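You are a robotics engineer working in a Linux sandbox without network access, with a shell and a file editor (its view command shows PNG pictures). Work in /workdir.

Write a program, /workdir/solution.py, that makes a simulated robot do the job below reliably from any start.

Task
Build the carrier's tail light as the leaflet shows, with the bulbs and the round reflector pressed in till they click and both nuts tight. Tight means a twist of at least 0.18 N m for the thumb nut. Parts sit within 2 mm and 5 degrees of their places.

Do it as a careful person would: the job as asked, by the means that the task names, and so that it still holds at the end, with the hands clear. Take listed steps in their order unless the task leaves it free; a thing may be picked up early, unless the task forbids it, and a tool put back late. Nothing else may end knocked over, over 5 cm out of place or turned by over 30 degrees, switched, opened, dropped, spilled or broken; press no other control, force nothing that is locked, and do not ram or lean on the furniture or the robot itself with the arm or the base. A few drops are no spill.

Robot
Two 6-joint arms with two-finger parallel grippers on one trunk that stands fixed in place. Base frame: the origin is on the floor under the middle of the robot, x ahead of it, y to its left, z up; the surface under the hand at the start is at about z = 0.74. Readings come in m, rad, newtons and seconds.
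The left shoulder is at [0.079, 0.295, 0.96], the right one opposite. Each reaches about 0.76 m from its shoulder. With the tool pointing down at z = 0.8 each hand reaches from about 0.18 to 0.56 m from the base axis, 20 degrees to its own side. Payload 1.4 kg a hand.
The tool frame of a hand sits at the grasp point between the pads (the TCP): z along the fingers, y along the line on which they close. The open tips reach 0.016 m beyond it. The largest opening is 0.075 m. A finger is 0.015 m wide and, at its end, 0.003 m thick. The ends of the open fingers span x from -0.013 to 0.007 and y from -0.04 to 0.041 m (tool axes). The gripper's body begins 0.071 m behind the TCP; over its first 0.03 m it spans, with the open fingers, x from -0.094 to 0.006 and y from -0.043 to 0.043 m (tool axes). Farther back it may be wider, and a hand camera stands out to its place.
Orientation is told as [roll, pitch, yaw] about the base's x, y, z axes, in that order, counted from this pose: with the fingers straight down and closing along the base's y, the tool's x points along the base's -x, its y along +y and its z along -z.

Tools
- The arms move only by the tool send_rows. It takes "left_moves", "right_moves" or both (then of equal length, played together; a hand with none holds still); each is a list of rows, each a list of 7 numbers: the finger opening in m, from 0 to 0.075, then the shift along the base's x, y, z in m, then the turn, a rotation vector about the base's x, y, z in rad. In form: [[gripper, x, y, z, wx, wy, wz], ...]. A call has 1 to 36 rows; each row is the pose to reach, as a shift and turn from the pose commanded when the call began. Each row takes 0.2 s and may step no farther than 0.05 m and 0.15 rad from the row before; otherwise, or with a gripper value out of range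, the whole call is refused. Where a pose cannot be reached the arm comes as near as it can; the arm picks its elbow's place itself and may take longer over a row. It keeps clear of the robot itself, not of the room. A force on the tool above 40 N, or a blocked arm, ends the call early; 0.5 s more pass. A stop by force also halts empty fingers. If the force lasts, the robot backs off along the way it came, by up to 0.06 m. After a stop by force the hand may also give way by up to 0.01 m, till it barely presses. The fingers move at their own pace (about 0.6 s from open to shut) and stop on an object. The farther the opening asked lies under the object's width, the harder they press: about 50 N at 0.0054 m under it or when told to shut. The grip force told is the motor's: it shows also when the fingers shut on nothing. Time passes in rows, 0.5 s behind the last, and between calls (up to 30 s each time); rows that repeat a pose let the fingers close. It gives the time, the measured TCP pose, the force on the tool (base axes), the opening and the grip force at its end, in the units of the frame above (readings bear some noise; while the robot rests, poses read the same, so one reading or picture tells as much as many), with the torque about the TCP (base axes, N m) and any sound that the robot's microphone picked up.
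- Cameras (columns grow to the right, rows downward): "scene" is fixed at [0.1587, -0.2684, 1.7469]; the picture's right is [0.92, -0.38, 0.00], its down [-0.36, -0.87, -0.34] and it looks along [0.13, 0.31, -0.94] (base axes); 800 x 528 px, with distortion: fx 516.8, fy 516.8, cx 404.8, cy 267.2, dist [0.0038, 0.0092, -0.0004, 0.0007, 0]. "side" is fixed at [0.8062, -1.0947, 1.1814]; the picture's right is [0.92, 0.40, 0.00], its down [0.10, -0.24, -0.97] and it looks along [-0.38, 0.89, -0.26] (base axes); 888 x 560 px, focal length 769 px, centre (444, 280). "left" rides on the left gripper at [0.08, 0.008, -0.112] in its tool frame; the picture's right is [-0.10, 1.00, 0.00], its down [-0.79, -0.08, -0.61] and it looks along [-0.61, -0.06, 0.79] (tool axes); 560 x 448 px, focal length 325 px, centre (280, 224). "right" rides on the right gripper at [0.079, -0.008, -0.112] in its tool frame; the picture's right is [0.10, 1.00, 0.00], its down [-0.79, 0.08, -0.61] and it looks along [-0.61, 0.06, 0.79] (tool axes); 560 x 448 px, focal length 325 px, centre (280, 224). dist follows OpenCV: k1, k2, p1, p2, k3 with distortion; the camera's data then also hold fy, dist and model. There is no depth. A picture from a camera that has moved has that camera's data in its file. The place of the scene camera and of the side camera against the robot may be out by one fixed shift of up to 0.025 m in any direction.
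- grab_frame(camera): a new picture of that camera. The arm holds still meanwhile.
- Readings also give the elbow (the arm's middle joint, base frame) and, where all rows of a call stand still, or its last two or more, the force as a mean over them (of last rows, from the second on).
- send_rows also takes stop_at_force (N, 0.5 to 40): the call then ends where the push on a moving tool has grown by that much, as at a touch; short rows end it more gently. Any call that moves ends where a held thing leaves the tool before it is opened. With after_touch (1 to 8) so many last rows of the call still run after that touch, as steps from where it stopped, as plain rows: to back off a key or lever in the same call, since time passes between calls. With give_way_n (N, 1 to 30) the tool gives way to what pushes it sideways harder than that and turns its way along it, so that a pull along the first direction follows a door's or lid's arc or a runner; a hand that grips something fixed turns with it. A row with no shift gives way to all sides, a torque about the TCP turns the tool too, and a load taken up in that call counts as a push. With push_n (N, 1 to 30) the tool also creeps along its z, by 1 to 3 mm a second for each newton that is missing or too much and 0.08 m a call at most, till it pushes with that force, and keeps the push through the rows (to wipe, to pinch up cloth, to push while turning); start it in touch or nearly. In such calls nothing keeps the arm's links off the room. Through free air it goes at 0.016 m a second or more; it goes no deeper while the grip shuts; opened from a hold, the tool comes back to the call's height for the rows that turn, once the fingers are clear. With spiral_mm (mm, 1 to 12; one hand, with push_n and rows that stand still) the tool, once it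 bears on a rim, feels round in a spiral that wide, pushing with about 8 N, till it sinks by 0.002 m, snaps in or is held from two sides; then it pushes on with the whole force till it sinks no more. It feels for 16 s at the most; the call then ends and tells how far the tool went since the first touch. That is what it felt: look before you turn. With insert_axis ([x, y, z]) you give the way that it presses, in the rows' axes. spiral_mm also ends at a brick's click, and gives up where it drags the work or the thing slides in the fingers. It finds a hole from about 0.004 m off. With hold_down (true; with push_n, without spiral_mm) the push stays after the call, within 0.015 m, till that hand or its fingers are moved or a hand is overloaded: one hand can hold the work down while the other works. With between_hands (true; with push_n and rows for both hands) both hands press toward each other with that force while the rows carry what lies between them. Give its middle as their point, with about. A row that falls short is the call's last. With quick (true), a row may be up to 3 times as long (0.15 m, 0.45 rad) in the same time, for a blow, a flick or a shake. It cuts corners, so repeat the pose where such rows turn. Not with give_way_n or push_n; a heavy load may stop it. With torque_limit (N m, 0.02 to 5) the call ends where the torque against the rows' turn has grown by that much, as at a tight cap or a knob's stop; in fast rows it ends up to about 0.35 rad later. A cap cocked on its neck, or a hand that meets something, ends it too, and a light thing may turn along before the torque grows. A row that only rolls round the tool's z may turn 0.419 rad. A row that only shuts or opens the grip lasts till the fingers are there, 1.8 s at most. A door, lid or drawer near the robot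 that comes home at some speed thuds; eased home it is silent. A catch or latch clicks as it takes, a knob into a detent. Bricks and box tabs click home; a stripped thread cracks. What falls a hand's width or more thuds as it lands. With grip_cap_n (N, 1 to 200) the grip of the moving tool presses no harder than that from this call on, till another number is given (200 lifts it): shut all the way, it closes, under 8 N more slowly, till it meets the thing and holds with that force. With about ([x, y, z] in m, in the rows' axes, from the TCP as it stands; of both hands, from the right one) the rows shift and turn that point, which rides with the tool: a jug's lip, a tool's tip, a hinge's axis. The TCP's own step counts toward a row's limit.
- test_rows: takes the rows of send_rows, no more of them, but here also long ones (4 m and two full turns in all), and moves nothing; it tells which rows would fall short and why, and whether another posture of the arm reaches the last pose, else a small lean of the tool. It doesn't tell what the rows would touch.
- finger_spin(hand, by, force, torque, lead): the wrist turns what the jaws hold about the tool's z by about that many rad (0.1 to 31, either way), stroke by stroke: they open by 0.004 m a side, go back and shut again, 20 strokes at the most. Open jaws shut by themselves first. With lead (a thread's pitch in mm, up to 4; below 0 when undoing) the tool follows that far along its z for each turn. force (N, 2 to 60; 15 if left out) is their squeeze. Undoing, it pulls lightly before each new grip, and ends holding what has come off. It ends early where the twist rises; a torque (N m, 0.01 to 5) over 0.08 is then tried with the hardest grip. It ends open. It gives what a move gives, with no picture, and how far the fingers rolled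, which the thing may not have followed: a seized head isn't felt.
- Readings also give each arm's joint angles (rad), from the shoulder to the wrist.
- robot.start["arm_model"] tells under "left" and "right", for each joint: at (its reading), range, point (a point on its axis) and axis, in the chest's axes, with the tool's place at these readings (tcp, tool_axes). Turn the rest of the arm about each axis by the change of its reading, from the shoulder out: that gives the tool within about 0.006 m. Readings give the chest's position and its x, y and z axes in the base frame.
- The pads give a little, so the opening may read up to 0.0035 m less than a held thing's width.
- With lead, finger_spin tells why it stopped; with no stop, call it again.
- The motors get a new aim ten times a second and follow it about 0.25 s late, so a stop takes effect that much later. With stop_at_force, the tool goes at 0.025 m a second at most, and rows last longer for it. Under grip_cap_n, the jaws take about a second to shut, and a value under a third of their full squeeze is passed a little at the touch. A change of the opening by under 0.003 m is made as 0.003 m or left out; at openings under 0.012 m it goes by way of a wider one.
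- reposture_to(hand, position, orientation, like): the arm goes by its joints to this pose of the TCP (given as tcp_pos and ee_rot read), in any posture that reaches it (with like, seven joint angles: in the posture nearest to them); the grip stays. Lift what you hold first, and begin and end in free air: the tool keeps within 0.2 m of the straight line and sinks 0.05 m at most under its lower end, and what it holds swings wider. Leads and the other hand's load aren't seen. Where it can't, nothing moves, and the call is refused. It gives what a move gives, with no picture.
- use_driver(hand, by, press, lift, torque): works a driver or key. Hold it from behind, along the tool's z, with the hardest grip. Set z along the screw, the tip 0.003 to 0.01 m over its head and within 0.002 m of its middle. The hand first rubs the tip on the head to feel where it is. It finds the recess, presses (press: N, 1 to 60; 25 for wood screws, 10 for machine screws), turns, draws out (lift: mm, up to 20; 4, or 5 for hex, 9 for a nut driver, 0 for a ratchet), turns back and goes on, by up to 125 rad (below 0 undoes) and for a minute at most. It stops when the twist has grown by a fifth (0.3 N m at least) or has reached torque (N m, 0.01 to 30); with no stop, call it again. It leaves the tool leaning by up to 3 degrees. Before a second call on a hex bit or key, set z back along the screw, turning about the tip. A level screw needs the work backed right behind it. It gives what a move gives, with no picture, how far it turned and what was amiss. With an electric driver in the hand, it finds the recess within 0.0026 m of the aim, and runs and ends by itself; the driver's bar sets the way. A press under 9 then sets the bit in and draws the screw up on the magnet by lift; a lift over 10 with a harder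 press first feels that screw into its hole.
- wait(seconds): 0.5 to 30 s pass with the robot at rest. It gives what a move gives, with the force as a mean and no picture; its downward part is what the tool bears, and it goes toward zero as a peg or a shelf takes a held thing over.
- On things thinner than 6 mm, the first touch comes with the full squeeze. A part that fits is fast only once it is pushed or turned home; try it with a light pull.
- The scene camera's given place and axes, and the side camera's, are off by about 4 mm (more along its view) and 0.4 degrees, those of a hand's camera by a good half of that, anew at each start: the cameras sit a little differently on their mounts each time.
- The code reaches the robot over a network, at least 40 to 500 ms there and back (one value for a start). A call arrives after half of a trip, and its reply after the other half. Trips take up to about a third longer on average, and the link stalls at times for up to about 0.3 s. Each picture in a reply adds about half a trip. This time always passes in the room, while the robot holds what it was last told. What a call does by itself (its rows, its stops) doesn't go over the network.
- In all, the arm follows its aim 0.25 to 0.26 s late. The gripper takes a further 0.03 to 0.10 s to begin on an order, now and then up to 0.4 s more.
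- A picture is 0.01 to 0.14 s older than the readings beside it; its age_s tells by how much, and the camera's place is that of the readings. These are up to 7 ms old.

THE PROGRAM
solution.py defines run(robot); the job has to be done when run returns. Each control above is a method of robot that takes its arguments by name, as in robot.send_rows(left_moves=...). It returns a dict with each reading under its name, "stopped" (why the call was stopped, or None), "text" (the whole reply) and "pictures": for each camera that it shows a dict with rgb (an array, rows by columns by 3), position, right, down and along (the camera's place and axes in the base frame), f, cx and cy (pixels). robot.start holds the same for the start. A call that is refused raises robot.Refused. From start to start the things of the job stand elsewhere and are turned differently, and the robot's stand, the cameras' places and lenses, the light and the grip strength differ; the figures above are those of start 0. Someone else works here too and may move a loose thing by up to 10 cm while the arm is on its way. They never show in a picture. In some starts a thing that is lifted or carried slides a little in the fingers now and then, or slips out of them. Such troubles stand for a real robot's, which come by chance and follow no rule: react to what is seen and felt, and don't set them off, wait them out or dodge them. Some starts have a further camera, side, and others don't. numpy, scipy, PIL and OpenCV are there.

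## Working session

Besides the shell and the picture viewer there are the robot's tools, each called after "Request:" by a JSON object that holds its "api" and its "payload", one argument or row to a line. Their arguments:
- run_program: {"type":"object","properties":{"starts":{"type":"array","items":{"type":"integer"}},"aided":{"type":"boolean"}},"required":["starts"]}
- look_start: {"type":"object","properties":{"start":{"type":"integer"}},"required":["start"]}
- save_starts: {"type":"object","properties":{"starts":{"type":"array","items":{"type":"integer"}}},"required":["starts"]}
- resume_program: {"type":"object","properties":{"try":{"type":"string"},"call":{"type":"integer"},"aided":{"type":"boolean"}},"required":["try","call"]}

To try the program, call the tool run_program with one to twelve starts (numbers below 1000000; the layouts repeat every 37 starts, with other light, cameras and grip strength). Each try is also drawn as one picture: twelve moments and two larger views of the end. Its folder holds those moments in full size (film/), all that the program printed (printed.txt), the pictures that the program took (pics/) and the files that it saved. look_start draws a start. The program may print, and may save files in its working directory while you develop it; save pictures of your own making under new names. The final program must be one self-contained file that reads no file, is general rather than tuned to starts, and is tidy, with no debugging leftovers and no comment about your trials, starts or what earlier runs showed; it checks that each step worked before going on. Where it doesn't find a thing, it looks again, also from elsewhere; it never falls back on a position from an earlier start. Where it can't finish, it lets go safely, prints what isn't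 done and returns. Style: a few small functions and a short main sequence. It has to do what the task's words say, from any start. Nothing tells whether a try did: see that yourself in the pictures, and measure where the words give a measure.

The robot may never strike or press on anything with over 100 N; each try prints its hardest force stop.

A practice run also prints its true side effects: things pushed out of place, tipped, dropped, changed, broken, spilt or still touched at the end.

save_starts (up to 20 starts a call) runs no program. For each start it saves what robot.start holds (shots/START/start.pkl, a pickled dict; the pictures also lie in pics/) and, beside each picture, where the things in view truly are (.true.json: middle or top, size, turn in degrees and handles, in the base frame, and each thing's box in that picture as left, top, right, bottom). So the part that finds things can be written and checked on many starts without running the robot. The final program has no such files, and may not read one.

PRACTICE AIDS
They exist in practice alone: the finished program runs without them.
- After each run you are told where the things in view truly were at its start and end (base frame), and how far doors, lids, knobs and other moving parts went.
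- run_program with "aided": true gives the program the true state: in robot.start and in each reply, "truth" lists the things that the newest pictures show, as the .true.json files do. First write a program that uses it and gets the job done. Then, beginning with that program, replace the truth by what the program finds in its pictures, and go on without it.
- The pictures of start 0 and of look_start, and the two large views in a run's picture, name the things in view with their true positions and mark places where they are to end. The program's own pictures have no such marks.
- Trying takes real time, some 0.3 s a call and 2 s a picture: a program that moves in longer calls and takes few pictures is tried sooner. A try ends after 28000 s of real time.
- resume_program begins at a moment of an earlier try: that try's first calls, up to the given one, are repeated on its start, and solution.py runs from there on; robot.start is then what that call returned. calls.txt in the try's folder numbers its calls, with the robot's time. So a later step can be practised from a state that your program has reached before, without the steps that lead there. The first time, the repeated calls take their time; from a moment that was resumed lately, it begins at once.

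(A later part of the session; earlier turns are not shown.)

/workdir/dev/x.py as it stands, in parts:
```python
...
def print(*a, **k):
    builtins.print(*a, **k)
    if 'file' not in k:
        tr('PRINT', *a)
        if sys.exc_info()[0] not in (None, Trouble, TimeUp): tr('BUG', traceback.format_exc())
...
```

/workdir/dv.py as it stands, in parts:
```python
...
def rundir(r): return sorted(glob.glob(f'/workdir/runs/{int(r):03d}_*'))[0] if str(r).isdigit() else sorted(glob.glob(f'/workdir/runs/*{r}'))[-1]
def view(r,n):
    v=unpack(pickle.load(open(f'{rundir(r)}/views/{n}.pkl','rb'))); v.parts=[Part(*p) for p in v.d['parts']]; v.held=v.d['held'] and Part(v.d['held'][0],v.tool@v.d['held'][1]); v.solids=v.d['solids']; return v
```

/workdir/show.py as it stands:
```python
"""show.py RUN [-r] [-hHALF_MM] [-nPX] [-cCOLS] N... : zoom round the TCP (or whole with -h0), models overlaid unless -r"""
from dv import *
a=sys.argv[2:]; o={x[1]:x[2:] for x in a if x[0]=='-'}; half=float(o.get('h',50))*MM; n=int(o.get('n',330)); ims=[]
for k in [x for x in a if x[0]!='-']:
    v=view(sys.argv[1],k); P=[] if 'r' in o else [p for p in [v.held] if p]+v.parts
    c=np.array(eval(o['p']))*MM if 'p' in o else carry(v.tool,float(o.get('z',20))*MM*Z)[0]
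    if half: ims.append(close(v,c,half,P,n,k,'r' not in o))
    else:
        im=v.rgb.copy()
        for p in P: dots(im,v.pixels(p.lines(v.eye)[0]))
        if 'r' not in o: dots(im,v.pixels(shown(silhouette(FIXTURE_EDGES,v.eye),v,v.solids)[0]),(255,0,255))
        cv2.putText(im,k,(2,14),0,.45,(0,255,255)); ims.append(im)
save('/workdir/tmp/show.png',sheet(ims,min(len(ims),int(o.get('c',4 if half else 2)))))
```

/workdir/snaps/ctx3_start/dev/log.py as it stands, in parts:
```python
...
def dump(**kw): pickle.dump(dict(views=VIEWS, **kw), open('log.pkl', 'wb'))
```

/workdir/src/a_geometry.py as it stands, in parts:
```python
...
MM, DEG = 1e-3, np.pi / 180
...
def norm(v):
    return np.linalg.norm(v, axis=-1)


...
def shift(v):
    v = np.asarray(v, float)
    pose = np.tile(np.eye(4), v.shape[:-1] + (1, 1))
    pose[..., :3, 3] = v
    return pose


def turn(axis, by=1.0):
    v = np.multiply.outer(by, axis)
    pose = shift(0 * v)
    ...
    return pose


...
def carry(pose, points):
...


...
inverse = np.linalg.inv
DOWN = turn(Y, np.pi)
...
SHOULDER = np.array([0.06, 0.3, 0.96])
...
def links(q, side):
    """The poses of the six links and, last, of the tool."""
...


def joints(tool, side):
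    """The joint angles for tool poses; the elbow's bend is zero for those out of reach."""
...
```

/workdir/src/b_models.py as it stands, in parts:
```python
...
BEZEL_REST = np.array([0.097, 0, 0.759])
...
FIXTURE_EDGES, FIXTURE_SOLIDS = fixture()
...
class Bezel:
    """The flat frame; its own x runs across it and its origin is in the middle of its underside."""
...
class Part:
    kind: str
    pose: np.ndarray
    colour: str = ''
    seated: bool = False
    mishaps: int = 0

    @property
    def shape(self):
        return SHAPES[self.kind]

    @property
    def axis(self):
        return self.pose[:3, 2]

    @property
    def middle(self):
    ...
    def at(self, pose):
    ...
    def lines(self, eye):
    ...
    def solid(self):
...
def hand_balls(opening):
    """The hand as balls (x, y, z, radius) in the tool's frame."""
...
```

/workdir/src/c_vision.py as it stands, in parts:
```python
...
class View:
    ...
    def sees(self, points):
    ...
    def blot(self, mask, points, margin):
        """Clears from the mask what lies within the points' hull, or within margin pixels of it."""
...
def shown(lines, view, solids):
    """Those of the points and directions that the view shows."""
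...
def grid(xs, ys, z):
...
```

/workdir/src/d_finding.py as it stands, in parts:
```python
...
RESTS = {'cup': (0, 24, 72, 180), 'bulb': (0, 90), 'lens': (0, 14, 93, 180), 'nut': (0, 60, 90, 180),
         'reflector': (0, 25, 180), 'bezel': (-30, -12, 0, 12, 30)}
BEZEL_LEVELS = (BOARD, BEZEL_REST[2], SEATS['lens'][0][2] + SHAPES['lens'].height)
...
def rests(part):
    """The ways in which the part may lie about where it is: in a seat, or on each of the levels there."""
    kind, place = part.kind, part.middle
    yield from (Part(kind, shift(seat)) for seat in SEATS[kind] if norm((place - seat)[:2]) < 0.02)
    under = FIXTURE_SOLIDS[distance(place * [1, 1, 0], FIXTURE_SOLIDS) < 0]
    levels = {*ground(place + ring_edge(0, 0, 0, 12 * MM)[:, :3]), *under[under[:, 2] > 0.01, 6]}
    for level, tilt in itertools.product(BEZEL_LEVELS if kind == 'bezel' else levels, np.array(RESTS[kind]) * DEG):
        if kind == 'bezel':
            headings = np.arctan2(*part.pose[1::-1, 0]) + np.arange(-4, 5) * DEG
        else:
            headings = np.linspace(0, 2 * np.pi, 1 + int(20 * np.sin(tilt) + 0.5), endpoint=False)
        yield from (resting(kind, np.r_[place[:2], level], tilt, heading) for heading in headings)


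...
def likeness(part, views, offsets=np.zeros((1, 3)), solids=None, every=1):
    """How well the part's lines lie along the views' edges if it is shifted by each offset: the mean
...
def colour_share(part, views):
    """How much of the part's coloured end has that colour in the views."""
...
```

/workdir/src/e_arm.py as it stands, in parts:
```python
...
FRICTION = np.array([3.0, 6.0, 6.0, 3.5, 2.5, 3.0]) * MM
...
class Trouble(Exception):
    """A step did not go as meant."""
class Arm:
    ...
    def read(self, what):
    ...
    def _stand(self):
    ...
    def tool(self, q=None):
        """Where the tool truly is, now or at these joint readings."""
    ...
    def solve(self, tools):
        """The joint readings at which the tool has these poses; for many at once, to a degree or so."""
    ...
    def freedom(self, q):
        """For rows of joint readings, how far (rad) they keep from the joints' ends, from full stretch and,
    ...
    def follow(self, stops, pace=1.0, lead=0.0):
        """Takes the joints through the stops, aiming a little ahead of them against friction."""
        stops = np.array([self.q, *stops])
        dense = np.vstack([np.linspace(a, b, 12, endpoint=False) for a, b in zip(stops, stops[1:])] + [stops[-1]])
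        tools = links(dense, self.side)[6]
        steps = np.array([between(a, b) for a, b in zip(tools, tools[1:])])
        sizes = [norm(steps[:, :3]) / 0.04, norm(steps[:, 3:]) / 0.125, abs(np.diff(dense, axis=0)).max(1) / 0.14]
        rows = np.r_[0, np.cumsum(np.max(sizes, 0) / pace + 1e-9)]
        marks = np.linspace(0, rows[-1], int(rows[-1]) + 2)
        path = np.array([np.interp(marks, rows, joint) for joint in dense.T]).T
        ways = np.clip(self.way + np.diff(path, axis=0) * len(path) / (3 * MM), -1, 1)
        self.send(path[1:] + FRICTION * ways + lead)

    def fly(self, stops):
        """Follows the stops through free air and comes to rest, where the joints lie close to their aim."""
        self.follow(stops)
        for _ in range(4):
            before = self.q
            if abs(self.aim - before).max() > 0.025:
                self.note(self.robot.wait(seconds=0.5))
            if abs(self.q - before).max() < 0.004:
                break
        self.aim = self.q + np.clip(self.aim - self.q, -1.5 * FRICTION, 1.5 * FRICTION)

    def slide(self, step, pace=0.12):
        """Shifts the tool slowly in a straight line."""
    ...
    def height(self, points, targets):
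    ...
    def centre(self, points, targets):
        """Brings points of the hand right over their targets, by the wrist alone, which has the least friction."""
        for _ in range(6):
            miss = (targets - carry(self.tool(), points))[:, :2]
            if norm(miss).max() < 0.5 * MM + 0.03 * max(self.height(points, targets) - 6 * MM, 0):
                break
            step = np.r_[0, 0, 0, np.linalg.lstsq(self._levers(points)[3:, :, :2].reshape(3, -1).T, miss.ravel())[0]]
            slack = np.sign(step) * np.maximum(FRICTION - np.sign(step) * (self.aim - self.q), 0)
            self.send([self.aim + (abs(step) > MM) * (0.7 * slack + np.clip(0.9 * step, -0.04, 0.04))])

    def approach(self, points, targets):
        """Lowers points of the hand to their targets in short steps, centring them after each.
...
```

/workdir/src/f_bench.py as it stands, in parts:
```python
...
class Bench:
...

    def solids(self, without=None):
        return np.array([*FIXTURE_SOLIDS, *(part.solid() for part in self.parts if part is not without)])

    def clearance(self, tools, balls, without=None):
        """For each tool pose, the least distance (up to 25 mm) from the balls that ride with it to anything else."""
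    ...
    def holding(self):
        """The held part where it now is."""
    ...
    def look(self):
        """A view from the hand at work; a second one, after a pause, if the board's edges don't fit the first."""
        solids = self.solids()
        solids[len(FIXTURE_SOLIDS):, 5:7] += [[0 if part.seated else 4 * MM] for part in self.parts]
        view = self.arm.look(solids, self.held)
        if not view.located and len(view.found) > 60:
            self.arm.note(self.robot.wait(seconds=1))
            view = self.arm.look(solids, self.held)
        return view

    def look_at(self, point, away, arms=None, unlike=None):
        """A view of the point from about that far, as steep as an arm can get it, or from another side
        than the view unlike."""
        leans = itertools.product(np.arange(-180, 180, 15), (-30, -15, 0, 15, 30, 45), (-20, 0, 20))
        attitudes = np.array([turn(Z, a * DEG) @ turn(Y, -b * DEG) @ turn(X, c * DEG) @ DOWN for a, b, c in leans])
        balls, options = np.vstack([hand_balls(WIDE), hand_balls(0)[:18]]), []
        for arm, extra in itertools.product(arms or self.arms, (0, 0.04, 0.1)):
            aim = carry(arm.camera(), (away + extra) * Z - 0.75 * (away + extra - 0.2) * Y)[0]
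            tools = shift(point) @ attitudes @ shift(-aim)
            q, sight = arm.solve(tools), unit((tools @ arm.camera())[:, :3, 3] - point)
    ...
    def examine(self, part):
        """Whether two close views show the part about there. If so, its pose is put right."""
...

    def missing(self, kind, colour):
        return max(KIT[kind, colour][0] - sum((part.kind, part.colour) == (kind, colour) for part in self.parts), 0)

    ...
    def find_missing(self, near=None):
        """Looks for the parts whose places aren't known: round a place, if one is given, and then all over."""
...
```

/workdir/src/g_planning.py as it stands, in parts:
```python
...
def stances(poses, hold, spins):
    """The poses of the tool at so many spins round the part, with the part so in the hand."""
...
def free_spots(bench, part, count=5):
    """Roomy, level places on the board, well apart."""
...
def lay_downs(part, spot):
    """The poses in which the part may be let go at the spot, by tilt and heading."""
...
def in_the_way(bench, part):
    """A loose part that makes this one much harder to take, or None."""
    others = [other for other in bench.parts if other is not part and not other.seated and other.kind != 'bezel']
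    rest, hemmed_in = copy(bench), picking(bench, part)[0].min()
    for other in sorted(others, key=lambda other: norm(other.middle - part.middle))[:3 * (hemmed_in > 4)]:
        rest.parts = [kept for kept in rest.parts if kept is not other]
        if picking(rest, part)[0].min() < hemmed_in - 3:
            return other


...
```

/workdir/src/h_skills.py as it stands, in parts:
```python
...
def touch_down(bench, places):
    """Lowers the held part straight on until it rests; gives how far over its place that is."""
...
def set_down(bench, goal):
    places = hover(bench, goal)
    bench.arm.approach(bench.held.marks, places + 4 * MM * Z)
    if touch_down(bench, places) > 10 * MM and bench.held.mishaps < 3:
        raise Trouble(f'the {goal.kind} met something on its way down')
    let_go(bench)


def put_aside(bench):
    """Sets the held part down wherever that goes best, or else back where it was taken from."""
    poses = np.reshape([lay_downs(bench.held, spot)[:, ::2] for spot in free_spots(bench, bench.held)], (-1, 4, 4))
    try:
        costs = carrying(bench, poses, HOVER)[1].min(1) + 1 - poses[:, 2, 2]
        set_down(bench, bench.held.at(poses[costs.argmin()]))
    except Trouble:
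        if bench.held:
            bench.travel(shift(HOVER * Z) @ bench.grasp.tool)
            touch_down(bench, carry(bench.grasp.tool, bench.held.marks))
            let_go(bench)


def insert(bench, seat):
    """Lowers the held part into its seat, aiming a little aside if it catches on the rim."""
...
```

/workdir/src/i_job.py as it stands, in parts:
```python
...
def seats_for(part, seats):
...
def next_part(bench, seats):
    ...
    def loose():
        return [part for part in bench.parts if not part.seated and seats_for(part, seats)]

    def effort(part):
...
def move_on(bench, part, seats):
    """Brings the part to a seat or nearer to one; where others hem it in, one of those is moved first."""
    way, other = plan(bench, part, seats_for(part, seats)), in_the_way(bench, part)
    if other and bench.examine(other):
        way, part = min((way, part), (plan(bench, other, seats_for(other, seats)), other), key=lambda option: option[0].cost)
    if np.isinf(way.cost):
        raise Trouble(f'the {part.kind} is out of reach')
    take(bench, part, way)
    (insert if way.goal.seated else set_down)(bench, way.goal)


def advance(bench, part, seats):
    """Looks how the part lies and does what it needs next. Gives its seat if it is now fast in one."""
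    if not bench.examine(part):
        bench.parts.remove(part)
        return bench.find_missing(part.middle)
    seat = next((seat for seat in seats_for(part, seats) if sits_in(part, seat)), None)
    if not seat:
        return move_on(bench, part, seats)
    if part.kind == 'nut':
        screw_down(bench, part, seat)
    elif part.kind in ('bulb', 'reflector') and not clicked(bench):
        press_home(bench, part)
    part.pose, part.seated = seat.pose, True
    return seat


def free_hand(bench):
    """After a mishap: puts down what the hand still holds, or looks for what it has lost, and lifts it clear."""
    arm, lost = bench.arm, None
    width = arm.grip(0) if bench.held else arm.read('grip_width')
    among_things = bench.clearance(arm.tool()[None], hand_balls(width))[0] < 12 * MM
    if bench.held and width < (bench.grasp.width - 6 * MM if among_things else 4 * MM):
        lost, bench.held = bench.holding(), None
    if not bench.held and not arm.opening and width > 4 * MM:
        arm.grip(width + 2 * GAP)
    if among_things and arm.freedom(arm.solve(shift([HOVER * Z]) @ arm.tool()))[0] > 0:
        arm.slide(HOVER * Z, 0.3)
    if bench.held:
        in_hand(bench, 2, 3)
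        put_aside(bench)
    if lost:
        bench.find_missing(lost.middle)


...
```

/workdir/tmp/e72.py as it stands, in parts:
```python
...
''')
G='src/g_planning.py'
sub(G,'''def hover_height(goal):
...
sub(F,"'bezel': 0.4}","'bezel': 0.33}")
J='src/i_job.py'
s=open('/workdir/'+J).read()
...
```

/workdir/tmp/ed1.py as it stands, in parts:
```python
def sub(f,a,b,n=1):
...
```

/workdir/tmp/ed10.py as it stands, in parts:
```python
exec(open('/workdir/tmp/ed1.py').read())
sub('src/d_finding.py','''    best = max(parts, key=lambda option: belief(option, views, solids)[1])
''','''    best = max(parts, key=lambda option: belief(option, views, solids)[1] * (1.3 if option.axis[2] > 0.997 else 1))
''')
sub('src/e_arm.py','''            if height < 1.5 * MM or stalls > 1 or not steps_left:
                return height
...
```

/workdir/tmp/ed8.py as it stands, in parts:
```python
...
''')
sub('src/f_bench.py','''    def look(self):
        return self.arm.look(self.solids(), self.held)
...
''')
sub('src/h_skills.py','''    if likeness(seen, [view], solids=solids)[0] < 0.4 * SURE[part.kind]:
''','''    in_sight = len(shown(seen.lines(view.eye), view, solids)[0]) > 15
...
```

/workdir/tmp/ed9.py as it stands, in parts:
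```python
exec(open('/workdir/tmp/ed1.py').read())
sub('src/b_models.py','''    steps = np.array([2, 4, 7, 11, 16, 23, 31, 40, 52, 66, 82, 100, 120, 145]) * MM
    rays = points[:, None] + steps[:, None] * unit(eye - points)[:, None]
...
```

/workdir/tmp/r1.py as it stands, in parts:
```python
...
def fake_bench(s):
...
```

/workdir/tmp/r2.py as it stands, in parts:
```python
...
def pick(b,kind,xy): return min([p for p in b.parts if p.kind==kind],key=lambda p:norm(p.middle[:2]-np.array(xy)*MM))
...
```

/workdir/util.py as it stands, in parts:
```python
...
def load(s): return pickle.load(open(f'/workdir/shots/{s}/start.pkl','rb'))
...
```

```bash
cd /workdir && cat > tmp/g1.py <<'E'
from dv import *
R=[]; offs=grid(*[np.arange(-3,4,1.5)*MM]*2,0); rng=np.random.default_rng(0); tt=0; nv=0
for run in sys.argv[1:]:
    ns=sorted(int(os.path.basename(f)[:-4]) for f in glob.glob(rundir(run)+'/views/*.pkl'))
    for n in ns[::2]:
        v=view(run,n)
        if not v.located: continue
        if v.held: v.blot(v.open,v.held.lines(v.eye)[0],5)
        t=time.time(); nv+=1
        for p in v.parts:
            if p.seated or p.kind=='bezel' or not v.sees(p.middle): continue
            S=np.array([*FIXTURE_SOLIDS,*[o.solid() for o in v.parts if o is not p]])
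            for null in (0,1):
                q=p
                if null:
                    a=rng.uniform(0,6.3); q=p.at(shift(rng.uniform(.015,.06)*np.array([np.cos(a),np.sin(a),0]))@p.pose)
                L=q.lines(v.eye); fr=len(shown(L,v,S)[0])/len(L[0])
                if fr<.5: continue
                l=likeness(q,[v],offs,S,2)[0].max(); l1=likeness(q,[v],offs,S,1)[0].max(); c=colour_share(q,[v])
                R.append((run,n,p.kind,p.colour,null,fr,norm(v.eye-q.middle),l,l1,c,*(p.middle*1e3).round(),p.axis[2]))
            if not null: pass
        tt+=time.time()-t
print(tt/nv,'s per view (twice)')
pickle.dump(R,open('tmp/g1.pkl','wb'))
for kind in('cup','bulb','lens','nut','reflector'):
    for lo,hi in((0,.25),(.25,.35),(.35,.5)):
        o=''
        for null in(0,1):
            A=np.array([r[7:10] for r in R if r[2]==kind and r[4]==null and r[5]>.8 and lo<r[6]<hi]).reshape(-1,3)
            if len(A): o+='  %s n%d broad %s fine %s col %s'%('null' if null else 'true',len(A),*[(100*np.percentile(A[:,k],[90,50] if null else [1,5,50])).astype(int) for k in range(3)])
        print(kind,lo,o)
E
timeout 550 ./py tmp/g1.py 032_start17 032_start22 032_start25 032_start28
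```

```text
0.03174115236474093 s per view (twice)
cup 0   true n77 broad [41 52 67] fine [17 24 44] col [97 97 97]  null n52 broad [26 19] fine [9 3] col [97 97]
cup 0.25   true n11 broad [42 44 52] fine [17 17 23] col [97 97 97]  null n9 broad [33 17] fine [11  1] col [97 97]
cup 0.35 
bulb 0   true n107 broad [35 47 64] fine [18 27 46] col [33 66 96]  null n106 broad [26 15] fine [11  5] col [84 16]
bulb 0.25   true n15 broad [39 48 58] fine [20 26 40] col [70 76 94]  null n14 broad [23 16] fine [9 5] col [75 20]
bulb 0.35   true n17 broad [48 49 54] fine [28 29 33] col [52 67 91]  null n7 broad [28 18] fine [13  9] col [65 46]
lens 0   true n147 broad [13 23 76] fine [ 0  5 60] col [10 30 85]  null n112 broad [27 18] fine [11  3] col [70 32]
lens 0.25   true n60 broad [62 67 78] fine [51 55 64] col [60 63 84]  null n51 broad [31 20] fine [14  6] col [80 38]
lens 0.35   true n42 broad [64 70 77] fine [47 52 60] col [63 68 83]  null n33 broad [24 16] fine [8 3] col [68 42]
nut 0   true n70 broad [61 64 75] fine [35 39 56] col [ 4 40 91]  null n57 broad [20 14] fine [8 4] col [7 0]
nut 0.25   true n44 broad [56 61 72] fine [32 39 57] col [ 0  0 91]  null n27 broad [25 17] fine [11  5] col [0 0]
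nut 0.35   true n37 broad [56 56 70] fine [26 36 50] col [ 2 65 93]  null n25 broad [30 18] fine [13  6] col [31  0]
reflector 0   true n39 broad [75 76 83] fine [56 56 75] col [57 64 86]  null n22 broad [24 16] fine [13  3] col [26  0]
reflector 0.25   true n9 broad [74 74 81] fine [53 55 70] col [39 43 64]  null n12 broad [22 19] fine [7 5] col [26  2]
reflector 0.35   true n19 broad [71 71 78] fine [41 45 64] col [35 37 77]  null n18 broad [26 18] fine [9 5] col [27  0]
```

```bash
cd /workdir && cat > tmp/g2.py <<'E'
import pickle,numpy as np
R=pickle.load(open('tmp/g1.pkl','rb'))
for r in R:
    if r[4]==0 and r[7]<.42 and r[5]>.6: print(r[0],r[1],r[2],r[3],'fr %.2f d %.2f broad %.2f fine %.2f col %.2f'%r[5:10],r[10:13],'%.1f'%r[13])
E
./py tmp/g2.py
```

```text
032_start17 328 bulb white fr 1.00 d 0.20 broad 0.23 fine 0.11 col 0.59 (np.float64(-150.0), np.float64(280.0), np.float64(769.0)) 1.0
032_start17 1268 lens red fr 1.00 d 0.18 broad 0.10 fine 0.03 col 0.00 (np.float64(-144.0), np.float64(98.0), np.float64(773.0)) 1.0
032_start17 1318 lens red fr 1.00 d 0.20 broad 0.12 fine 0.05 col 0.00 (np.float64(-144.0), np.float64(98.0), np.float64(773.0)) 1.0
032_start22 87 cup chrome fr 0.76 d 0.26 broad 0.40 fine 0.21 col 0.97 (np.float64(145.0), np.float64(323.0), np.float64(756.0)) 0.9
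032_start22 182 cup chrome fr 1.00 d 0.20 broad 0.17 fine 0.04 col 0.97 (np.float64(71.0), np.float64(216.0), np.float64(760.0)) 1.0
032_start22 378 nut brass fr 0.67 d 0.36 broad 0.32 fine 0.19 col 0.00 (np.float64(99.0), np.float64(-308.0), np.float64(758.0)) 1.0
032_start22 570 bulb white fr 0.92 d 0.32 broad 0.37 fine 0.19 col 0.87 (np.float64(-184.0), np.float64(15.0), np.float64(759.0)) -0.0
032_start25 567 bulb white fr 1.00 d 0.20 broad 0.36 fine 0.20 col 0.76 (np.float64(-101.0), np.float64(-180.0), np.float64(759.0)) -0.0
032_start25 802 bulb white fr 1.00 d 0.20 broad 0.39 fine 0.24 col 0.81 (np.float64(-97.0), np.float64(-179.0), np.float64(771.0)) 1.0
032_start28 51 cup chrome fr 0.65 d 0.22 broad 0.39 fine 0.18 col 0.96 (np.float64(149.0), np.float64(226.0), np.float64(755.0)) 0.9
032_start28 159 cup chrome fr 0.91 d 0.26 broad 0.42 fine 0.17 col 0.97 (np.float64(149.0), np.float64(226.0), np.float64(755.0)) 0.9
032_start28 453 lens red fr 1.00 d 0.18 broad 0.25 fine 0.06 col 0.27 (np.float64(-162.0), np.float64(271.0), np.float64(773.0)) 1.0
032_start28 689 lens red fr 0.92 d 0.20 broad 0.21 fine 0.00 col 0.33 (np.float64(-162.0), np.float64(271.0), np.float64(773.0)) 1.0
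032_start28 819 lens red fr 0.92 d 0.17 broad 0.21 fine 0.02 col 0.33 (np.float64(-162.0), np.float64(271.0), np.float64(773.0)) 1.0
032_start28 836 lens red fr 0.97 d 0.20 broad 0.23 fine 0.02 col 0.26 (np.float64(-162.0), np.float64(271.0), np.float64(773.0)) 1.0
032_start28 851 lens red fr 0.93 d 0.17 broad 0.23 fine 0.04 col 0.28 (np.float64(-162.0), np.float64(271.0), np.float64(773.0)) 1.0
032_start28 987 lens red fr 1.00 d 0.20 broad 0.21 fine -0.01 col 0.30 (np.float64(-162.0), np.float64(271.0), np.float64(773.0)) 1.0
032_start28 1032 lens red fr 1.00 d 0.20 broad 0.16 fine 0.01 col 0.24 (np.float64(-162.0), np.float64(271.0), np.float64(773.0)) 1.0
```

```bash
cd /workdir && cat > tmp/g3.py <<'E'
from dv import *
R=[];C=[]
for d in sorted(glob.glob('runs/032_*')+glob.glob('runs/034_*')):
    L=[l.split() for l in open(d+'/lags.txt')]
    for i,l in enumerate(L):
        if len(l)<29: continue
        s=int(l[1]); A=np.array(l[5:29],float).reshape(4,6)
        if l[4]=='fly':
            nx=[m for m in L[i+1:i+3] if m[1]==l[1] and len(m)>=29]
            if not nx: continue
            q=np.array(nx[0][5:11],float); T=links(np.array([A[2],q,A[3]]),s)[6]
            R.append((d[5:],l[0],*((T[1]-T[0])[:3,3]*1e3),abs(A[2]-q).max(),(T[2]-T[0])[2,3]*1e3))
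        if l[3]=='centre': C.append((d[5:],l[0],l[4],abs(A[2]-A[3])[3:].max()))
A=np.array([r[2:] for r in R]); print(len(A)); np.set_printoptions(precision=3)
print(np.percentile(A,[.1,1,50,99,99.9],axis=0))
for r in sorted(R,key=lambda r:-np.linalg.norm(r[2:5]))[:16]: print(r[:2],np.round(r[2:],3))
for c in('approach','insert'):
    print(c,np.percentile([x[3] for x in C if x[2]==c],[50,90,99,99.9,100]))
for x in sorted(C,key=lambda x:-x[3])[:40]: print(x,end=' ')
E
./py tmp/g3.py
```

```text
3009
[[-24.739 -10.402 -38.792   0.002 -10.01 ]
 [ -4.06   -3.322  -6.299   0.003  -6.165]
 [  0.203   0.008   0.301   0.01    0.298]
 [  3.898   3.612   5.801   0.035   5.773]
 [  6.114  14.587  28.878   0.741  29.077]]
('032_start17', '975') [-141.421   20.725  -99.75     1.493   -2.352]
('032_start22', '733') [-25.003 -41.481 -41.808   0.78    0.892]
('032_start22', '727') [-24.75  -39.906 -40.03    0.756   1.07 ]
('032_start22', '721') [-23.364 -40.344 -38.88    0.745   1.721]
('034_start9', '174') [-25.465  14.65   28.936   0.12   29.136]
('034_start9', '97') [-14.826 -10.43   36.26    0.184  31.66 ]
('034_start9', '180') [-23.206  17.57   21.72    0.101  21.822]
('034_start9', '177') [-23.317  17.243  21.675   0.124  21.675]
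('034_start9', '214') [-5.27   1.28  33.555  0.126 33.554]
('034_start9', '89') [-2.952 -6.932 32.656  0.131 34.455]
('034_start9', '242') [  8.651  -3.188 -27.936   0.126 -27.835]
('034_start9', '141') [12.993 -0.078 16.044  0.058 15.545]
('034_start9', '185') [  6.024  -6.612 -14.443   0.064 -14.543]
('032_start21', '1193') [ -4.197   0.954 -11.04    0.027 -10.541]
('032_start53', '1132') [ -0.635  -2.713 -10.284   0.031  -9.985]
('032_start18', '962') [ -2.505  -1.978 -10.011   0.015 -10.011]
approach [0.006 0.012 0.053 0.237 0.259]
insert [0.006 0.016 0.055 0.079 0.081]
('034_start9', '229', 'approach', np.float64(0.25872)) ('034_start9', '170', 'approach', np.float64(0.25815000000000005)) ('034_start9', '236', 'approach', np.float64(0.25501)) ('034_start9', '163', 'approach', np.float64(0.25076000000000004)) ('034_start9', '156', 'approach', np.float64(0.24241999999999997)) ('034_start9', '235', 'approach', np.float64(0.23235999999999998)) ('034_start9', '228', 'approach', np.float64(0.23196999999999998)) ('034_start9', '162', 'approach', np.float64(0.22574000000000005)) ('034_start9', '169', 'approach', np.float64(0.22223000000000004)) ('034_start9', '155', 'approach', np.float64(0.21582999999999997)) ('034_start9', '234', 'approach', np.float64(0.20751)) ('034_start9', '227', 'approach', np.float64(0.20148)) ('034_start9', '222', 'approach', np.float64(0.19766)) ('034_start9', '168', 'approach', np.float64(0.18913000000000002)) ('034_start9', '161', 'approach', np.float64(0.18821)) ('034_start9', '154', 'approach', np.float64(0.18737000000000004)) ('034_start9', '233', 'approach', np.float64(0.17867000000000002)) ('034_start9', '149', 'approach', np.float64(0.17723)) ('034_start9', '226', 'approach', np.float64(0.16745)) ('034_start9', '221', 'approach', np.float64(0.16477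)) ('034_start9', '148', 'approach', np.float64(0.16127999999999998)) ('034_start9', '160', 'approach', np.float64(0.1545200000000001)) ('034_start9', '153', 'approach', np.float64(0.15249000000000001)) ('034_start9', '167', 'approach', np.float64(0.15222999999999998)) ('034_start9', '232', 'approach', np.float64(0.14462)) ('034_start9', '147', 'approach', np.float64(0.1418799999999999)) ('034_start9', '225', 'approach', np.float64(0.13784000000000002)) ('034_start9', '220', 'approach', np.float64(0.13538)) ('034_start9', '159', 'approach', np.float64(0.12243000000000004)) ('034_start9', '166', 'approach', np.float64(0.121)) ('034_start9', '152', 'approach', np.float64(0.12009000000000003)) ('034_start9', '224', 'approach', np.float64(0.10903)) ('034_start9', '231', 'approach', np.float64(0.10817)) ('034_start9', '146', 'approach', np.float64(0.10777000000000003)) ('034_start9', '219', 'approach', np.float64(0.10055)) ('034_start9', '165', 'approach', np.float64(0.09197999999999995)) ('034_start9', '158', 'approach', np.float64(0.08672999999999997)) ('034_start9', '151', 'approach', np.float64(0.08605000000000007)) ('032_start24', '389', 'insert', np.float64(0.08125000000000004)) ('032_start24', '390', 'insert', np.float64(0.07728000000000002)) 
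```

```bash
cd /workdir && cat > tmp/e10.py <<'E'
exec(open('/workdir/tmp/ed1.py').read())
sub('src/b_models.py',"""    mishaps: int = 0
""","""    mishaps: int = 0
    doubted: bool = False
""")
sub('src/e_arm.py',"""        rows = np.r_[0, np.cumsum(np.max(sizes, 0) / pace + 1e-9)]
""","""        sinking = -steps[:, 2] / 0.015 * (tools[1:, 2, 3] < 0.86)  # gently, in case something stands there
        rows = np.r_[0, np.cumsum(np.maximum(np.max(sizes, 0) / pace, sinking) + 1e-9)]
""")
sub('src/e_arm.py',"""        self.aim = self.q + np.clip(self.aim - self.q, -1.5 * FRICTION, 1.5 * FRICTION)

    def slide""","""        held_up = (self.tool() - self.tool(self.aim))[2, 3] > 12 * MM
        self.aim = self.q + np.clip(self.aim - self.q, -1.5 * FRICTION, 1.5 * FRICTION)
        if held_up:
            self.slide(20 * MM * Z, 0.3)
            raise Trouble('the hand met something on its way')

    def slide""")
sub('src/e_arm.py',"""            if norm(miss).max() < 0.5 * MM + 0.03 * max(self.height(points, targets) - 6 * MM, 0):
                break
""","""            there = norm(miss).max() < 0.5 * MM + 0.03 * max(self.height(points, targets) - 6 * MM, 0)
            if there or abs(self.aim - self.q)[3:].max() > 0.05:  # or held back
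                break
""")
sub('src/f_bench.py',"""            view = self.arm.look(solids, self.held)
        return view
""","""            view = self.arm.look(solids, self.held)
        if view.located:
            self.watch(view)
        return view

    def watch(self, view):
        \"\"\"Notes for each loose part whose place is in plain view whether it is still there.\"\"\"
        steps = np.arange(-3, 4, 1.5) * MM
        for part in self.loose():
            lines, solids = part.lines(view.eye), self.solids(part)
            if self.held:
                solids = np.vstack([solids, self.holding().solid()])
            if len(shown(lines, view, solids)[0]) > min(0.8 * len(lines[0]), 150):
                part.doubted = likeness(part, [view], grid(steps, steps, 0), solids, 2)[0].max() < 0.33
""")
sub('src/f_bench.py',"""    def solids(self, without=None):
""","""    def loose(self):
        return [part for part in self.parts if not part.seated]

    def solids(self, without=None):
""")
sub('src/f_bench.py',"""    def missing(self, kind, colour):
""","""    def confirm(self, part):
        \"\"\"Whether the part is about where it was thought to be. If not, it is forgotten and looked for.\"\"\"
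        if self.examine(part):
            part.doubted = False
            return True
        self.parts.remove(part)
        self.find_missing(part.middle)
        return False

    def missing(self, kind, colour):
""")
sub('src/g_planning.py',"""    others = [other for other in bench.parts if other is not part and not other.seated and other.kind != 'bezel']
""","""    others = [other for other in bench.loose() if other is not part and other.kind != 'bezel']
""")
sub('src/h_skills.py',"""    bench.arm.approach(bench.held.marks, places + 4 * MM * Z)
    if touch_down(bench, places) > 10 * MM and bench.held.mishaps < 3:
""","""    held_up = bench.arm.approach(bench.held.marks, places + 4 * MM * Z) > 8 * MM or touch_down(bench, places) > 10 * MM
    if held_up and bench.held.mishaps < 3:
""")
sub('src/h_skills.py',"""    \"\"\"Sets the held part down wherever that goes best, or else back where it was taken from.\"\"\"
    poses = np.reshape([lay_downs(bench.held, spot)[:, ::2] for spot in free_spots(bench, bench.held)], (-1, 4, 4))
""","""    \"\"\"Sets the held part down away from where it was to go, or else back where it was taken from.\"\"\"
    spots = [spot for spot in free_spots(bench, bench.held) if norm(spot - bench.grasp.goal.middle) > 0.06]
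    poses = np.reshape([lay_downs(bench.held, spot)[:, ::2] for spot in spots], (-1, 4, 4))
""")
sub('src/i_job.py',"""        return [part for part in bench.parts if not part.seated and seats_for(part, seats)]
""","""        return [part for part in bench.loose() if seats_for(part, seats)]
""")
sub('src/i_job.py',"""    if other and bench.examine(other):
        way, part =""","""    if other and not bench.confirm(other):
        return
    if other:
        way, part =""")
sub('src/i_job.py',"""    if not bench.examine(part):
        bench.parts.remove(part)
        return bench.find_missing(part.middle)
    seat =""","""    if not bench.confirm(part) or not all(bench.confirm(other) for other in bench.loose() if other.doubted):
        return None
    seat =""")
sub('src/i_job.py',"""    arm, lost = bench.arm, None
""","""    arm, lost = bench.arm, None
    for part in bench.loose():
        part.doubted |= norm(part.middle - arm.tool()[:3, 3]) < 0.14
""")
sub('src/d_finding.py',"""    for level, tilt in itertools.product(BEZEL_LEVELS if kind == 'bezel' else levels, np.array(RESTS[kind]) * DEG):
""","""    tilts = RESTS[kind] + ((75, 105) if kind == 'bulb' and len(levels) > 1 else ())
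    for level, tilt in itertools.product(BEZEL_LEVELS if kind == 'bezel' else levels, np.array(tilts) * DEG):
""")
E
./py tmp/e10.py; ./py -c "
import sys; sys.path.insert(0,'src')
from b_models import *
print(len(Bezel.edges), len(Part('bezel',shift(BEZEL_REST)).lines(np.array([0,0,1.]))[0]), [len(Part(k,shift(BEZEL_REST)).lines(np.array([0,0,1.]))[0]) for k in('cup','bulb','lens','nut','reflector')])"
```

```text
330 290 [65, 33, 66, 39, 61]
```

```bash
cd /workdir && cat > tmp/g4.py <<'E'
from dv import *
class B(Bench):
    def __init__(s,v): s.parts=v.parts; s.held=v.held
    def holding(s): return s.held
for run in sys.argv[1:]:
    ns=sorted(int(os.path.basename(f)[:-4]) for f in glob.glob(rundir(run)+'/views/*.pkl')); o=[]; seen=0; bz=0; t0=time.time()
    for n in ns:
        v=view(run,n)
        if not v.located: continue
        for p in v.parts: p.doubted=None
        B(v).watch(v)
        seen+=sum(p.doubted is not None for p in v.parts); bz+=sum(p.doubted is not None and p.kind=='bezel' for p in v.parts)
        o+=['%d:%s(%d,%d)'%(n,p.kind,*(p.middle[:2]*1e3)) for p in v.parts if p.doubted]
    print(run,len(ns),'seen',seen,'bezel',bz,'%.0fs'%(time.time()-t0),' '.join(o[:24]),len(o),flush=True)
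E
(timeout 560 ./py tmp/g4.py 032_start18 032_start21 032_start23 032_start24 034_start9 > tmp/g4a.txt &  timeout 560 ./py tmp/g4.py 032_start53 032_start30 032_start22 034_start6 034_start26 > tmp/g4b.txt; wait; cat tmp/g4a.txt tmp/g4b.txt)
```

```text
032_start18 247 seen 252 bezel 19 8s  0
032_start21 242 seen 292 bezel 17 8s 392:bulb(-99,119) 394:bulb(-99,119) 2
032_start23 429 seen 537 bezel 44 13s 866:bulb(-160,-230) 868:bulb(-160,-230) 2
032_start24 238 seen 270 bezel 17 8s  0
034_start9 63 seen 64 bezel 3 2s 56:lens(-144,-181) 62:lens(-144,-181) 64:lens(-144,-181) 66:lens(-144,-181) 110:bulb(-215,-163) 114:lens(-144,-181) 116:lens(-144,-181) 194:bulb(-219,-173) 196:bulb(-219,-173) 216:lens(-144,-181) 216:bulb(-213,-162) 245:bulb(-61,-206) 250:lens(-144,-181) 260:lens(-144,-181) 14
032_start53 233 seen 292 bezel 19 8s 381:bulb(-123,-95) 385:bulb(-123,-95) 457:bulb(-123,-95) 459:bulb(-123,-95) 4
032_start30 243 seen 264 bezel 38 7s  0
032_start22 257 seen 303 bezel 15 8s 182:cup(71,215) 184:cup(71,215) 2
034_start6 69 seen 100 bezel 19 2s 67:nut(232,-226) 1
034_start26 72 seen 88 bezel 15 3s  0
```

```bash
cd /workdir && (timeout 560 ./py tmp/r1.py 034_start6 034_start33 > tmp/a.txt & timeout 560 ./py tmp/r1.py 034_start26 034_start9 > tmp/b.txt; wait; cat tmp/a.txt tmp/b.txt); ./py show.py 034_start6 -h40 42 46 51 67 71
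```

```text
034_start6 63s 174MB  |cup 0:l 5(0.2) 0:l 10(0.4) 0:l 15(0.7) 0:l -30(1.1) 0:l -50(2.9)>0 0:r -20(0.5) |bul 0:r 5(2.2) 88:l 60(4.5)>10 0:l 0(1.2) 87:l 45(4.2)>0 0:l 5(1.7) 89:r -70(8.0)>10 0:l 15(3.1) 89:rw36 -90(13.3)>90 89:r -55(6.0)>0 0:r 15(3.6) |len 0:l 5(0.3) 0:r -20(0.6) 0:l 10(0.5) 0:r -25(1.0) 0:l -25(0.9) |bez 0:lw11 -45(10.0)>0 0:l 0(4.0) |nut 0:r -45(2.4)>0 0:l 0(0.4)[l17] 0:rw27 -50c(14.8)>8 0:r 0(0.5)[r8] |ref 24:r 15(0.9)
034_start33 57s 190MB  |cup 0:l 0(0.1) 0:l 0(0.3) 0:l 10(0.6) 0:l -35(1.4) 24:l -35(1.4) |bul 0:r 0(1.1) 0:r 0(1.2) 88:l 45(3.3)>0 0:l 0(1.1) 89:r -55(3.4)>0 0:r 0(1.2) 86:r -70(4.6)>10 0:l 0(1.2) |len 0:r 0(0.1) 0:l 0(0.2) 0:r 0(0.2) 0:l 0(0.3) 0:l -20(0.7) |bez 0:r 25(3.0) |nut 0:r 0(0.5)[r26] 179:r -145c(9.2)>90 89:l -55(2.4)>0 0:l 0(0.3)[l23] |ref 24:r 0(0.7)
034_start26 67s 183MB  |cup 0:l 5(0.2) 0:l 5(0.3) 0:l -30(1.1) 0:l -30(1.1) 21:l -30(1.0) |bul 0:r 10(2.5) 79:r -55(3.4)>0 0:l 0(1.1) 87:r 40(5.1)>0 0:l 5(1.8) 89:rw36 -100(8.0)>90 89:l -55(3.8)>0 0:l 0(1.4) 87:r 45(7.4)>5 0:l 10(2.6) |len 0:l 15(0.7) 0:l 0(0.3) 0:l 0(0.2) 0:l 10(0.6) 16:l -30(1.2) |bez 0:lw11 -45(8.6)>0 0:l 0(2.7) |nut 0:r -35(2.2)>0 0:l 0(0.3)[l27] 0:r -45(2.7)>0 0:r 0(0.6)[r7] |ref 0:r 20(1.2)
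034_start9 93s 193MB  |cup 0:l 0(0.1) 0:l 0(0.3) 0:l -20(0.6) 0:l -30(1.2) 23:l -40(1.7) |bul 0:r 0(1.1) 87:r -65(4.3)>5 0:l 0(1.1) 89:r -95(6.0)>90 89:r -55(3.5)>0 0:r 0(1.1) 88:r 50c(7.0)>5 0:r 0(1.1) {lens 13.2} 0:r 20(1.6)>0 88:rw36 -90(7.1)>90 89:l -50(3.8)>0 0:r 0(1.2) |len 0:r -5(0.1) 0:l 0(0.2) 0:r 0(0.2) 0:l -15(0.4) 0:r 0(0.1) |bez 0:r 20(1.7) |nut 0:r -45(2.3)>0 0:l 0(0.2)[l23] 62:r -100(4.4)>90 89:r -50(2.4)>0 0:r 0(0.3)[r27] |ref 0:r 5(0.6)
```

View /workdir/tmp/show.png

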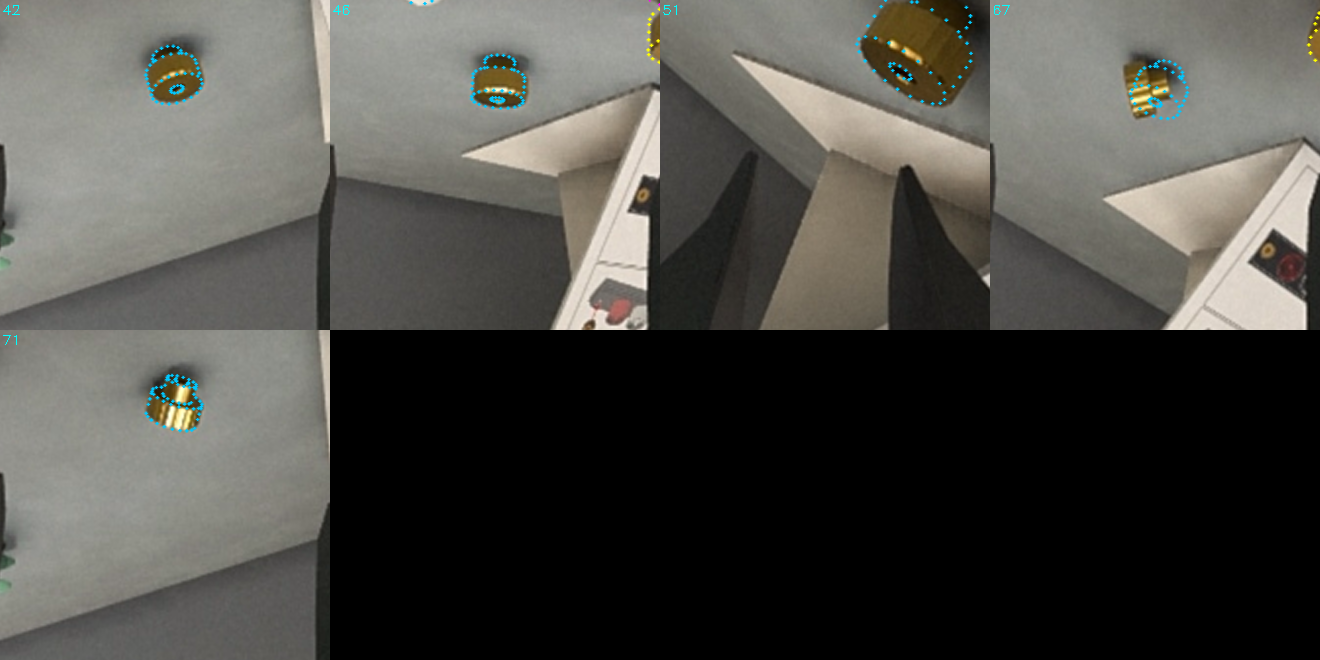

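```bash
cd /workdir && cat > tmp/r3.py <<'E'
exec(open('tmp/r2.py').read().split("if sys.argv[0].endswith('r2")[0])
b=fake_bench('034_start6'); b.parts=[p for p in b.parts if p.kind not in('cup','bulb','lens','bezel')]; p=pick(b,'nut',(232,-227)); a=b.arms[1]
np.set_printoptions(precision=3)
print(p.middle, a.base[:3,3], a.errors[12:17], 'shoulder',carry(a.base,SHOULDER*[1,-1,1]))
for cant in (0,10,20):
  for waist,x,z in((14.5,-1,12.5),(14.5,-2.5,13),(17,-2.5,13),(17,-4,14),(16,3.5,13)):
    o=''
    for lean in range(40,66,3):
        h=shift(np.array([x,0,z])*MM)@DOWN@turn(Y,-lean*DEG)@turn(X,np.array([cant,-cant])*DEG)@shift(-waist*MM*Z)
        T=stances(p.pose,h,72).reshape(-1,4,4); q=a.solve(T); f=a.freedom(q); raw=b.clearance(T,hand_balls(.0294),p); k=f.argmax()
        true=joints(inverse(a._stand())@T,-1)[:,2]
        o+='  %d: b%.2f f%.3f r%.0f'%(lean,true.max(),f[k],1e3*raw[k if f[k]>0 else true.argmax()])
    print(cant,waist,x,z,o)
E
./py tmp/r3.py; grep -n "^ #\(4[7-9]\|5[0-9]\|6[0-4]\) " runs/034_start6/trace.txt | cut -c1-150
```

```text
[ 0.233 -0.228  0.75 ] [-0.535 -0.03   0.   ] [ 0.003  0.001  0.04   0.002 -0.025] shoulder [[-0.475 -0.33   0.96 ]]
0 14.5 -1 12.5   40: b0.54 f-0.021 r-7  43: b0.64 f-0.021 r-7  46: b0.72 f-0.021 r-9  49: b0.78 f-0.021 r-15  52: b0.83 f-0.021 r-16  55: b0.86 f-0.021 r-22  58: b0.89 f-0.021 r-29  61: b0.90 f-0.021 r-28  64: b0.91 f-0.021 r-33
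0 14.5 -2.5 13   40: b0.53 f-0.021 r-7  43: b0.63 f-0.021 r-7  46: b0.71 f-0.021 r-8  49: b0.77 f-0.021 r-13  52: b0.82 f-0.021 r-16  55: b0.86 f-0.021 r-21  58: b0.89 f-0.021 r-27  61: b0.90 f-0.021 r-27  64: b0.91 f-0.021 r-32
0 17 -2.5 13   40: b0.53 f-0.021 r-7  43: b0.64 f-0.021 r-6  46: b0.72 f-0.021 r-6  49: b0.78 f-0.021 r-11  52: b0.83 f-0.021 r-16  55: b0.86 f-0.021 r-18  58: b0.89 f-0.021 r-24  61: b0.91 f-0.021 r-27  64: b0.91 f-0.021 r-29
0 17 -4 14   40: b0.53 f-0.021 r-6  43: b0.63 f-0.021 r-6  46: b0.71 f-0.021 r-6  49: b0.78 f-0.021 r-9  52: b0.83 f-0.021 r-15  55: b0.87 f-0.021 r-16  58: b0.89 f-0.021 r-23  61: b0.91 f-0.021 r-27  64: b0.92 f-0.021 r-27
0 16 3.5 13   40: b0.59 f-0.021 r-11  43: b0.68 f-0.021 r-11  46: b0.75 f-0.021 r-10  49: b0.81 f-0.021 r-16  52: b0.85 f-0.021 r-19  55: b0.88 f-0.021 r-24  58: b0.91 f-0.021 r-31  61: b0.92 f-0.021 r-30  64: b0.92 f-0.021 r-35
10 14.5 -1 12.5   40: b0.57 f-0.021 r-4  43: b0.66 f-0.021 r-10  46: b0.73 f-0.021 r-15  49: b0.79 f-0.021 r-17  52: b0.83 f-0.021 r-23  55: b0.87 f-0.021 r-24  58: b0.89 f-0.021 r-29  61: b0.90 f-0.021 r-34  64: b0.91 f-0.021 r-39
10 14.5 -2.5 13   40: b0.56 f-0.021 r-3  43: b0.66 f-0.021 r-9  46: b0.73 f-0.021 r-14  49: b0.79 f-0.021 r-17  52: b0.83 f-0.021 r-21  55: b0.87 f-0.021 r-23  58: b0.89 f-0.021 r-27  61: b0.90 f-0.021 r-32  64: b0.91 f-0.021 r-38
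10 17 -2.5 13   40: b0.56 f-0.021 r-3  43: b0.66 f-0.021 r-9  46: b0.73 f-0.021 r-12  49: b0.79 f-0.021 r-17  52: b0.83 f-0.021 r-19  55: b0.87 f-0.021 r-22  58: b0.90 f-0.021 r-25  61: b0.91 f-0.021 r-30  64: b0.92 f-0.021 r-35
10 17 -4 14   40: b0.56 f-0.021 r-4  43: b0.66 f-0.021 r-4  46: b0.73 f-0.021 r-10  49: b0.79 f-0.021 r-15  52: b0.84 f-0.021 r-17  55: b0.87 f-0.021 r-21  58: b0.90 f-0.021 r-23  61: b0.92 f-0.021 r-28  64: b0.92 f-0.021 r-33
10 16 3.5 13   40: b0.62 f-0.021 r-5  43: b0.70 f-0.021 r-11  46: b0.77 f-0.021 r-17  49: b0.82 f-0.021 r-21  52: b0.86 f-0.021 r-25  55: b0.89 f-0.021 r-26  58: b0.91 f-0.021 r-31  61: b0.92 f-0.021 r-36  64: b0.92 f-0.021 r-41
20 14.5 -1 12.5   40: b0.64 f-0.021 r-10  43: b0.71 f-0.021 r-16  46: b0.77 f-0.021 r-17  49: b0.82 f-0.021 r-23  52: b0.85 f-0.021 r-26  55: b0.88 f-0.021 r-28  58: b0.90 f-0.021 r-33  61: b0.91 f-0.021 r-38  64: b0.91 f-0.021 r-44
20 14.5 -2.5 13   40: b0.63 f-0.021 r-9  43: b0.71 f-0.021 r-15  46: b0.77 f-0.021 r-16  49: b0.81 f-0.021 r-22  52: b0.85 f-0.021 r-26  55: b0.88 f-0.021 r-27  58: b0.90 f-0.021 r-32  61: b0.91 f-0.021 r-37  64: b0.91 f-0.021 r-42
20 17 -2.5 13   40: b0.64 f-0.021 r-7  43: b0.71 f-0.021 r-12  46: b0.77 f-0.021 r-15  49: b0.82 f-0.021 r-19  52: b0.85 f-0.021 r-25  55: b0.88 f-0.021 r-25  58: b0.90 f-0.021 r-29  61: b0.91 f-0.021 r-34  64: b0.92 f-0.021 r-40
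20 17 -4 14   40: b0.63 f-0.021 r-5  43: b0.71 f-0.021 r-10  46: b0.77 f-0.021 r-15  49: b0.82 f-0.021 r-18  52: b0.86 f-0.021 r-24  55: b0.89 f-0.021 r-25  58: b0.91 f-0.021 r-28  61: b0.92 f-0.021 r-33  64: b0.92 f-0.021 r-38
20 16 3.5 13   40: b0.68 f-0.021 r-11  43: b0.75 f-0.021 r-17  46: b0.80 f-0.021 r-20  49: b0.84 f-0.021 r-24  52: b0.88 f-0.021 r-30  55: b0.90 f-0.021 r-30  58: b0.92 f-0.021 r-35  61: b0.92 f-0.021 r-40  64: b0.92 f-0.021 r-46
53: #47 97s send_r r n2 [0.0 0.0 0.0]  tcp[630.4 -288.7 835.0] F[ 2.8 -0.5 -0.6] T-0.02 w32.5/0 
54: #48 99s send_r r n6 [123.3 80.3 -48.9]  tcp[753.7 -209.3 791.2] F[-15.8  -1.2   1.8] T-0.03 w32.5/0 
55: #49 look r UNLOCATED tool [223.8 -230.7 797.0] corr [0.0 0.0 0.0] n 95 0.59
56: #50 102s wait r n0  {'seconds': 1} tcp[753.9 -209.4 792.0] F[-0.1 -0.8  0.7] T0.00 w32.5/0 
57: #51 look r UNLOCATED tool [224.0 -230.6 797.8] corr [0.0 0.0 0.0] n 95 0.53
59: #52 104s send_r r n1 [-2.5 3.2 -1.6]  tcp[752.6 -207.5 789.6] F[-15.1  -1.5   3. ] T-0.11 w32.5/0 
60: #53 105s send_r r n3 [0.9 0.0 -8.9]  tcp[753.6 -205.7 781.3] F[14.3  0.2 -3.4] T0.08 w32.5/0 
61: #54 106s send_r r n1 [-1.8 -1.4 -2.1]  tcp[752.5 -207.0 779.5] F[-2.7  0.9 -0.3] T0.03 w32.5/0 
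62: #55 107s send_r r n3 [3.1 1.4 -3.7]  tcp[755.0 -205.9 779.0] F[-2.1 -1.3  1. ] T0.01 w32.5/0 
63: #56 108s send_r r n1 [-2.2 -1.2 -2.5]  tcp[752.5 -206.4 772.3] F[-7.8 -0.6  1. ] T0.04 w32.5/0 
64: #57 110s send_r r n2 [1.3 0.2 -5.1]  tcp[753.5 -206.1 768.8] F[-2.8 -0.6 -0.1] T0.03 w32.5/0 
65: #58 111s send_r r n3 [0.9 0.0 -7.7]  tcp[755.2 -205.2 760.6] F[-14.7   0.    3.5] T0.06 w32.5/0 
66: #59 112s send_r r n1 [-5.1 -1.5 -5.2]  tcp[752.2 -208.0 757.4] F[ 5.3  1.1 -0.7] T0.03 w32.5/0 
67: #60 113s send_r r n1 [1.4 1.1 1.5]  tcp[752.6 -207.5 756.8] F[-4.7  0.2  1.2] T0.02 w32.5/0 
68: #61 114s send_r r n1 [1.2 0.5 1.3]  tcp[752.7 -207.2 757.2] F[-1.6 -0.6  0. ] T0.03 w32.5/0 
69: #62 115s send_r r n1 [1.0 0.3 1.0]  tcp[753.9 -207.5 758.7] F[ 0.6  0.4 -0.1] T-0.01 w32.5/0 
71: #63 117s send_r r n2 [0.0 0.0 0.0] {'grip_cap_n': 40} tcp[758.7 -206.3 766.1] F[ 2.4 -0.3  0.4] T0.02 w10.2/33 
72: #64 118s send_r r n2 [0.0 0.0 0.0]  tcp[758.8 -206.6 765.7] F[-0.5  1.1  0.3] T0.01 w32.2/0 
```

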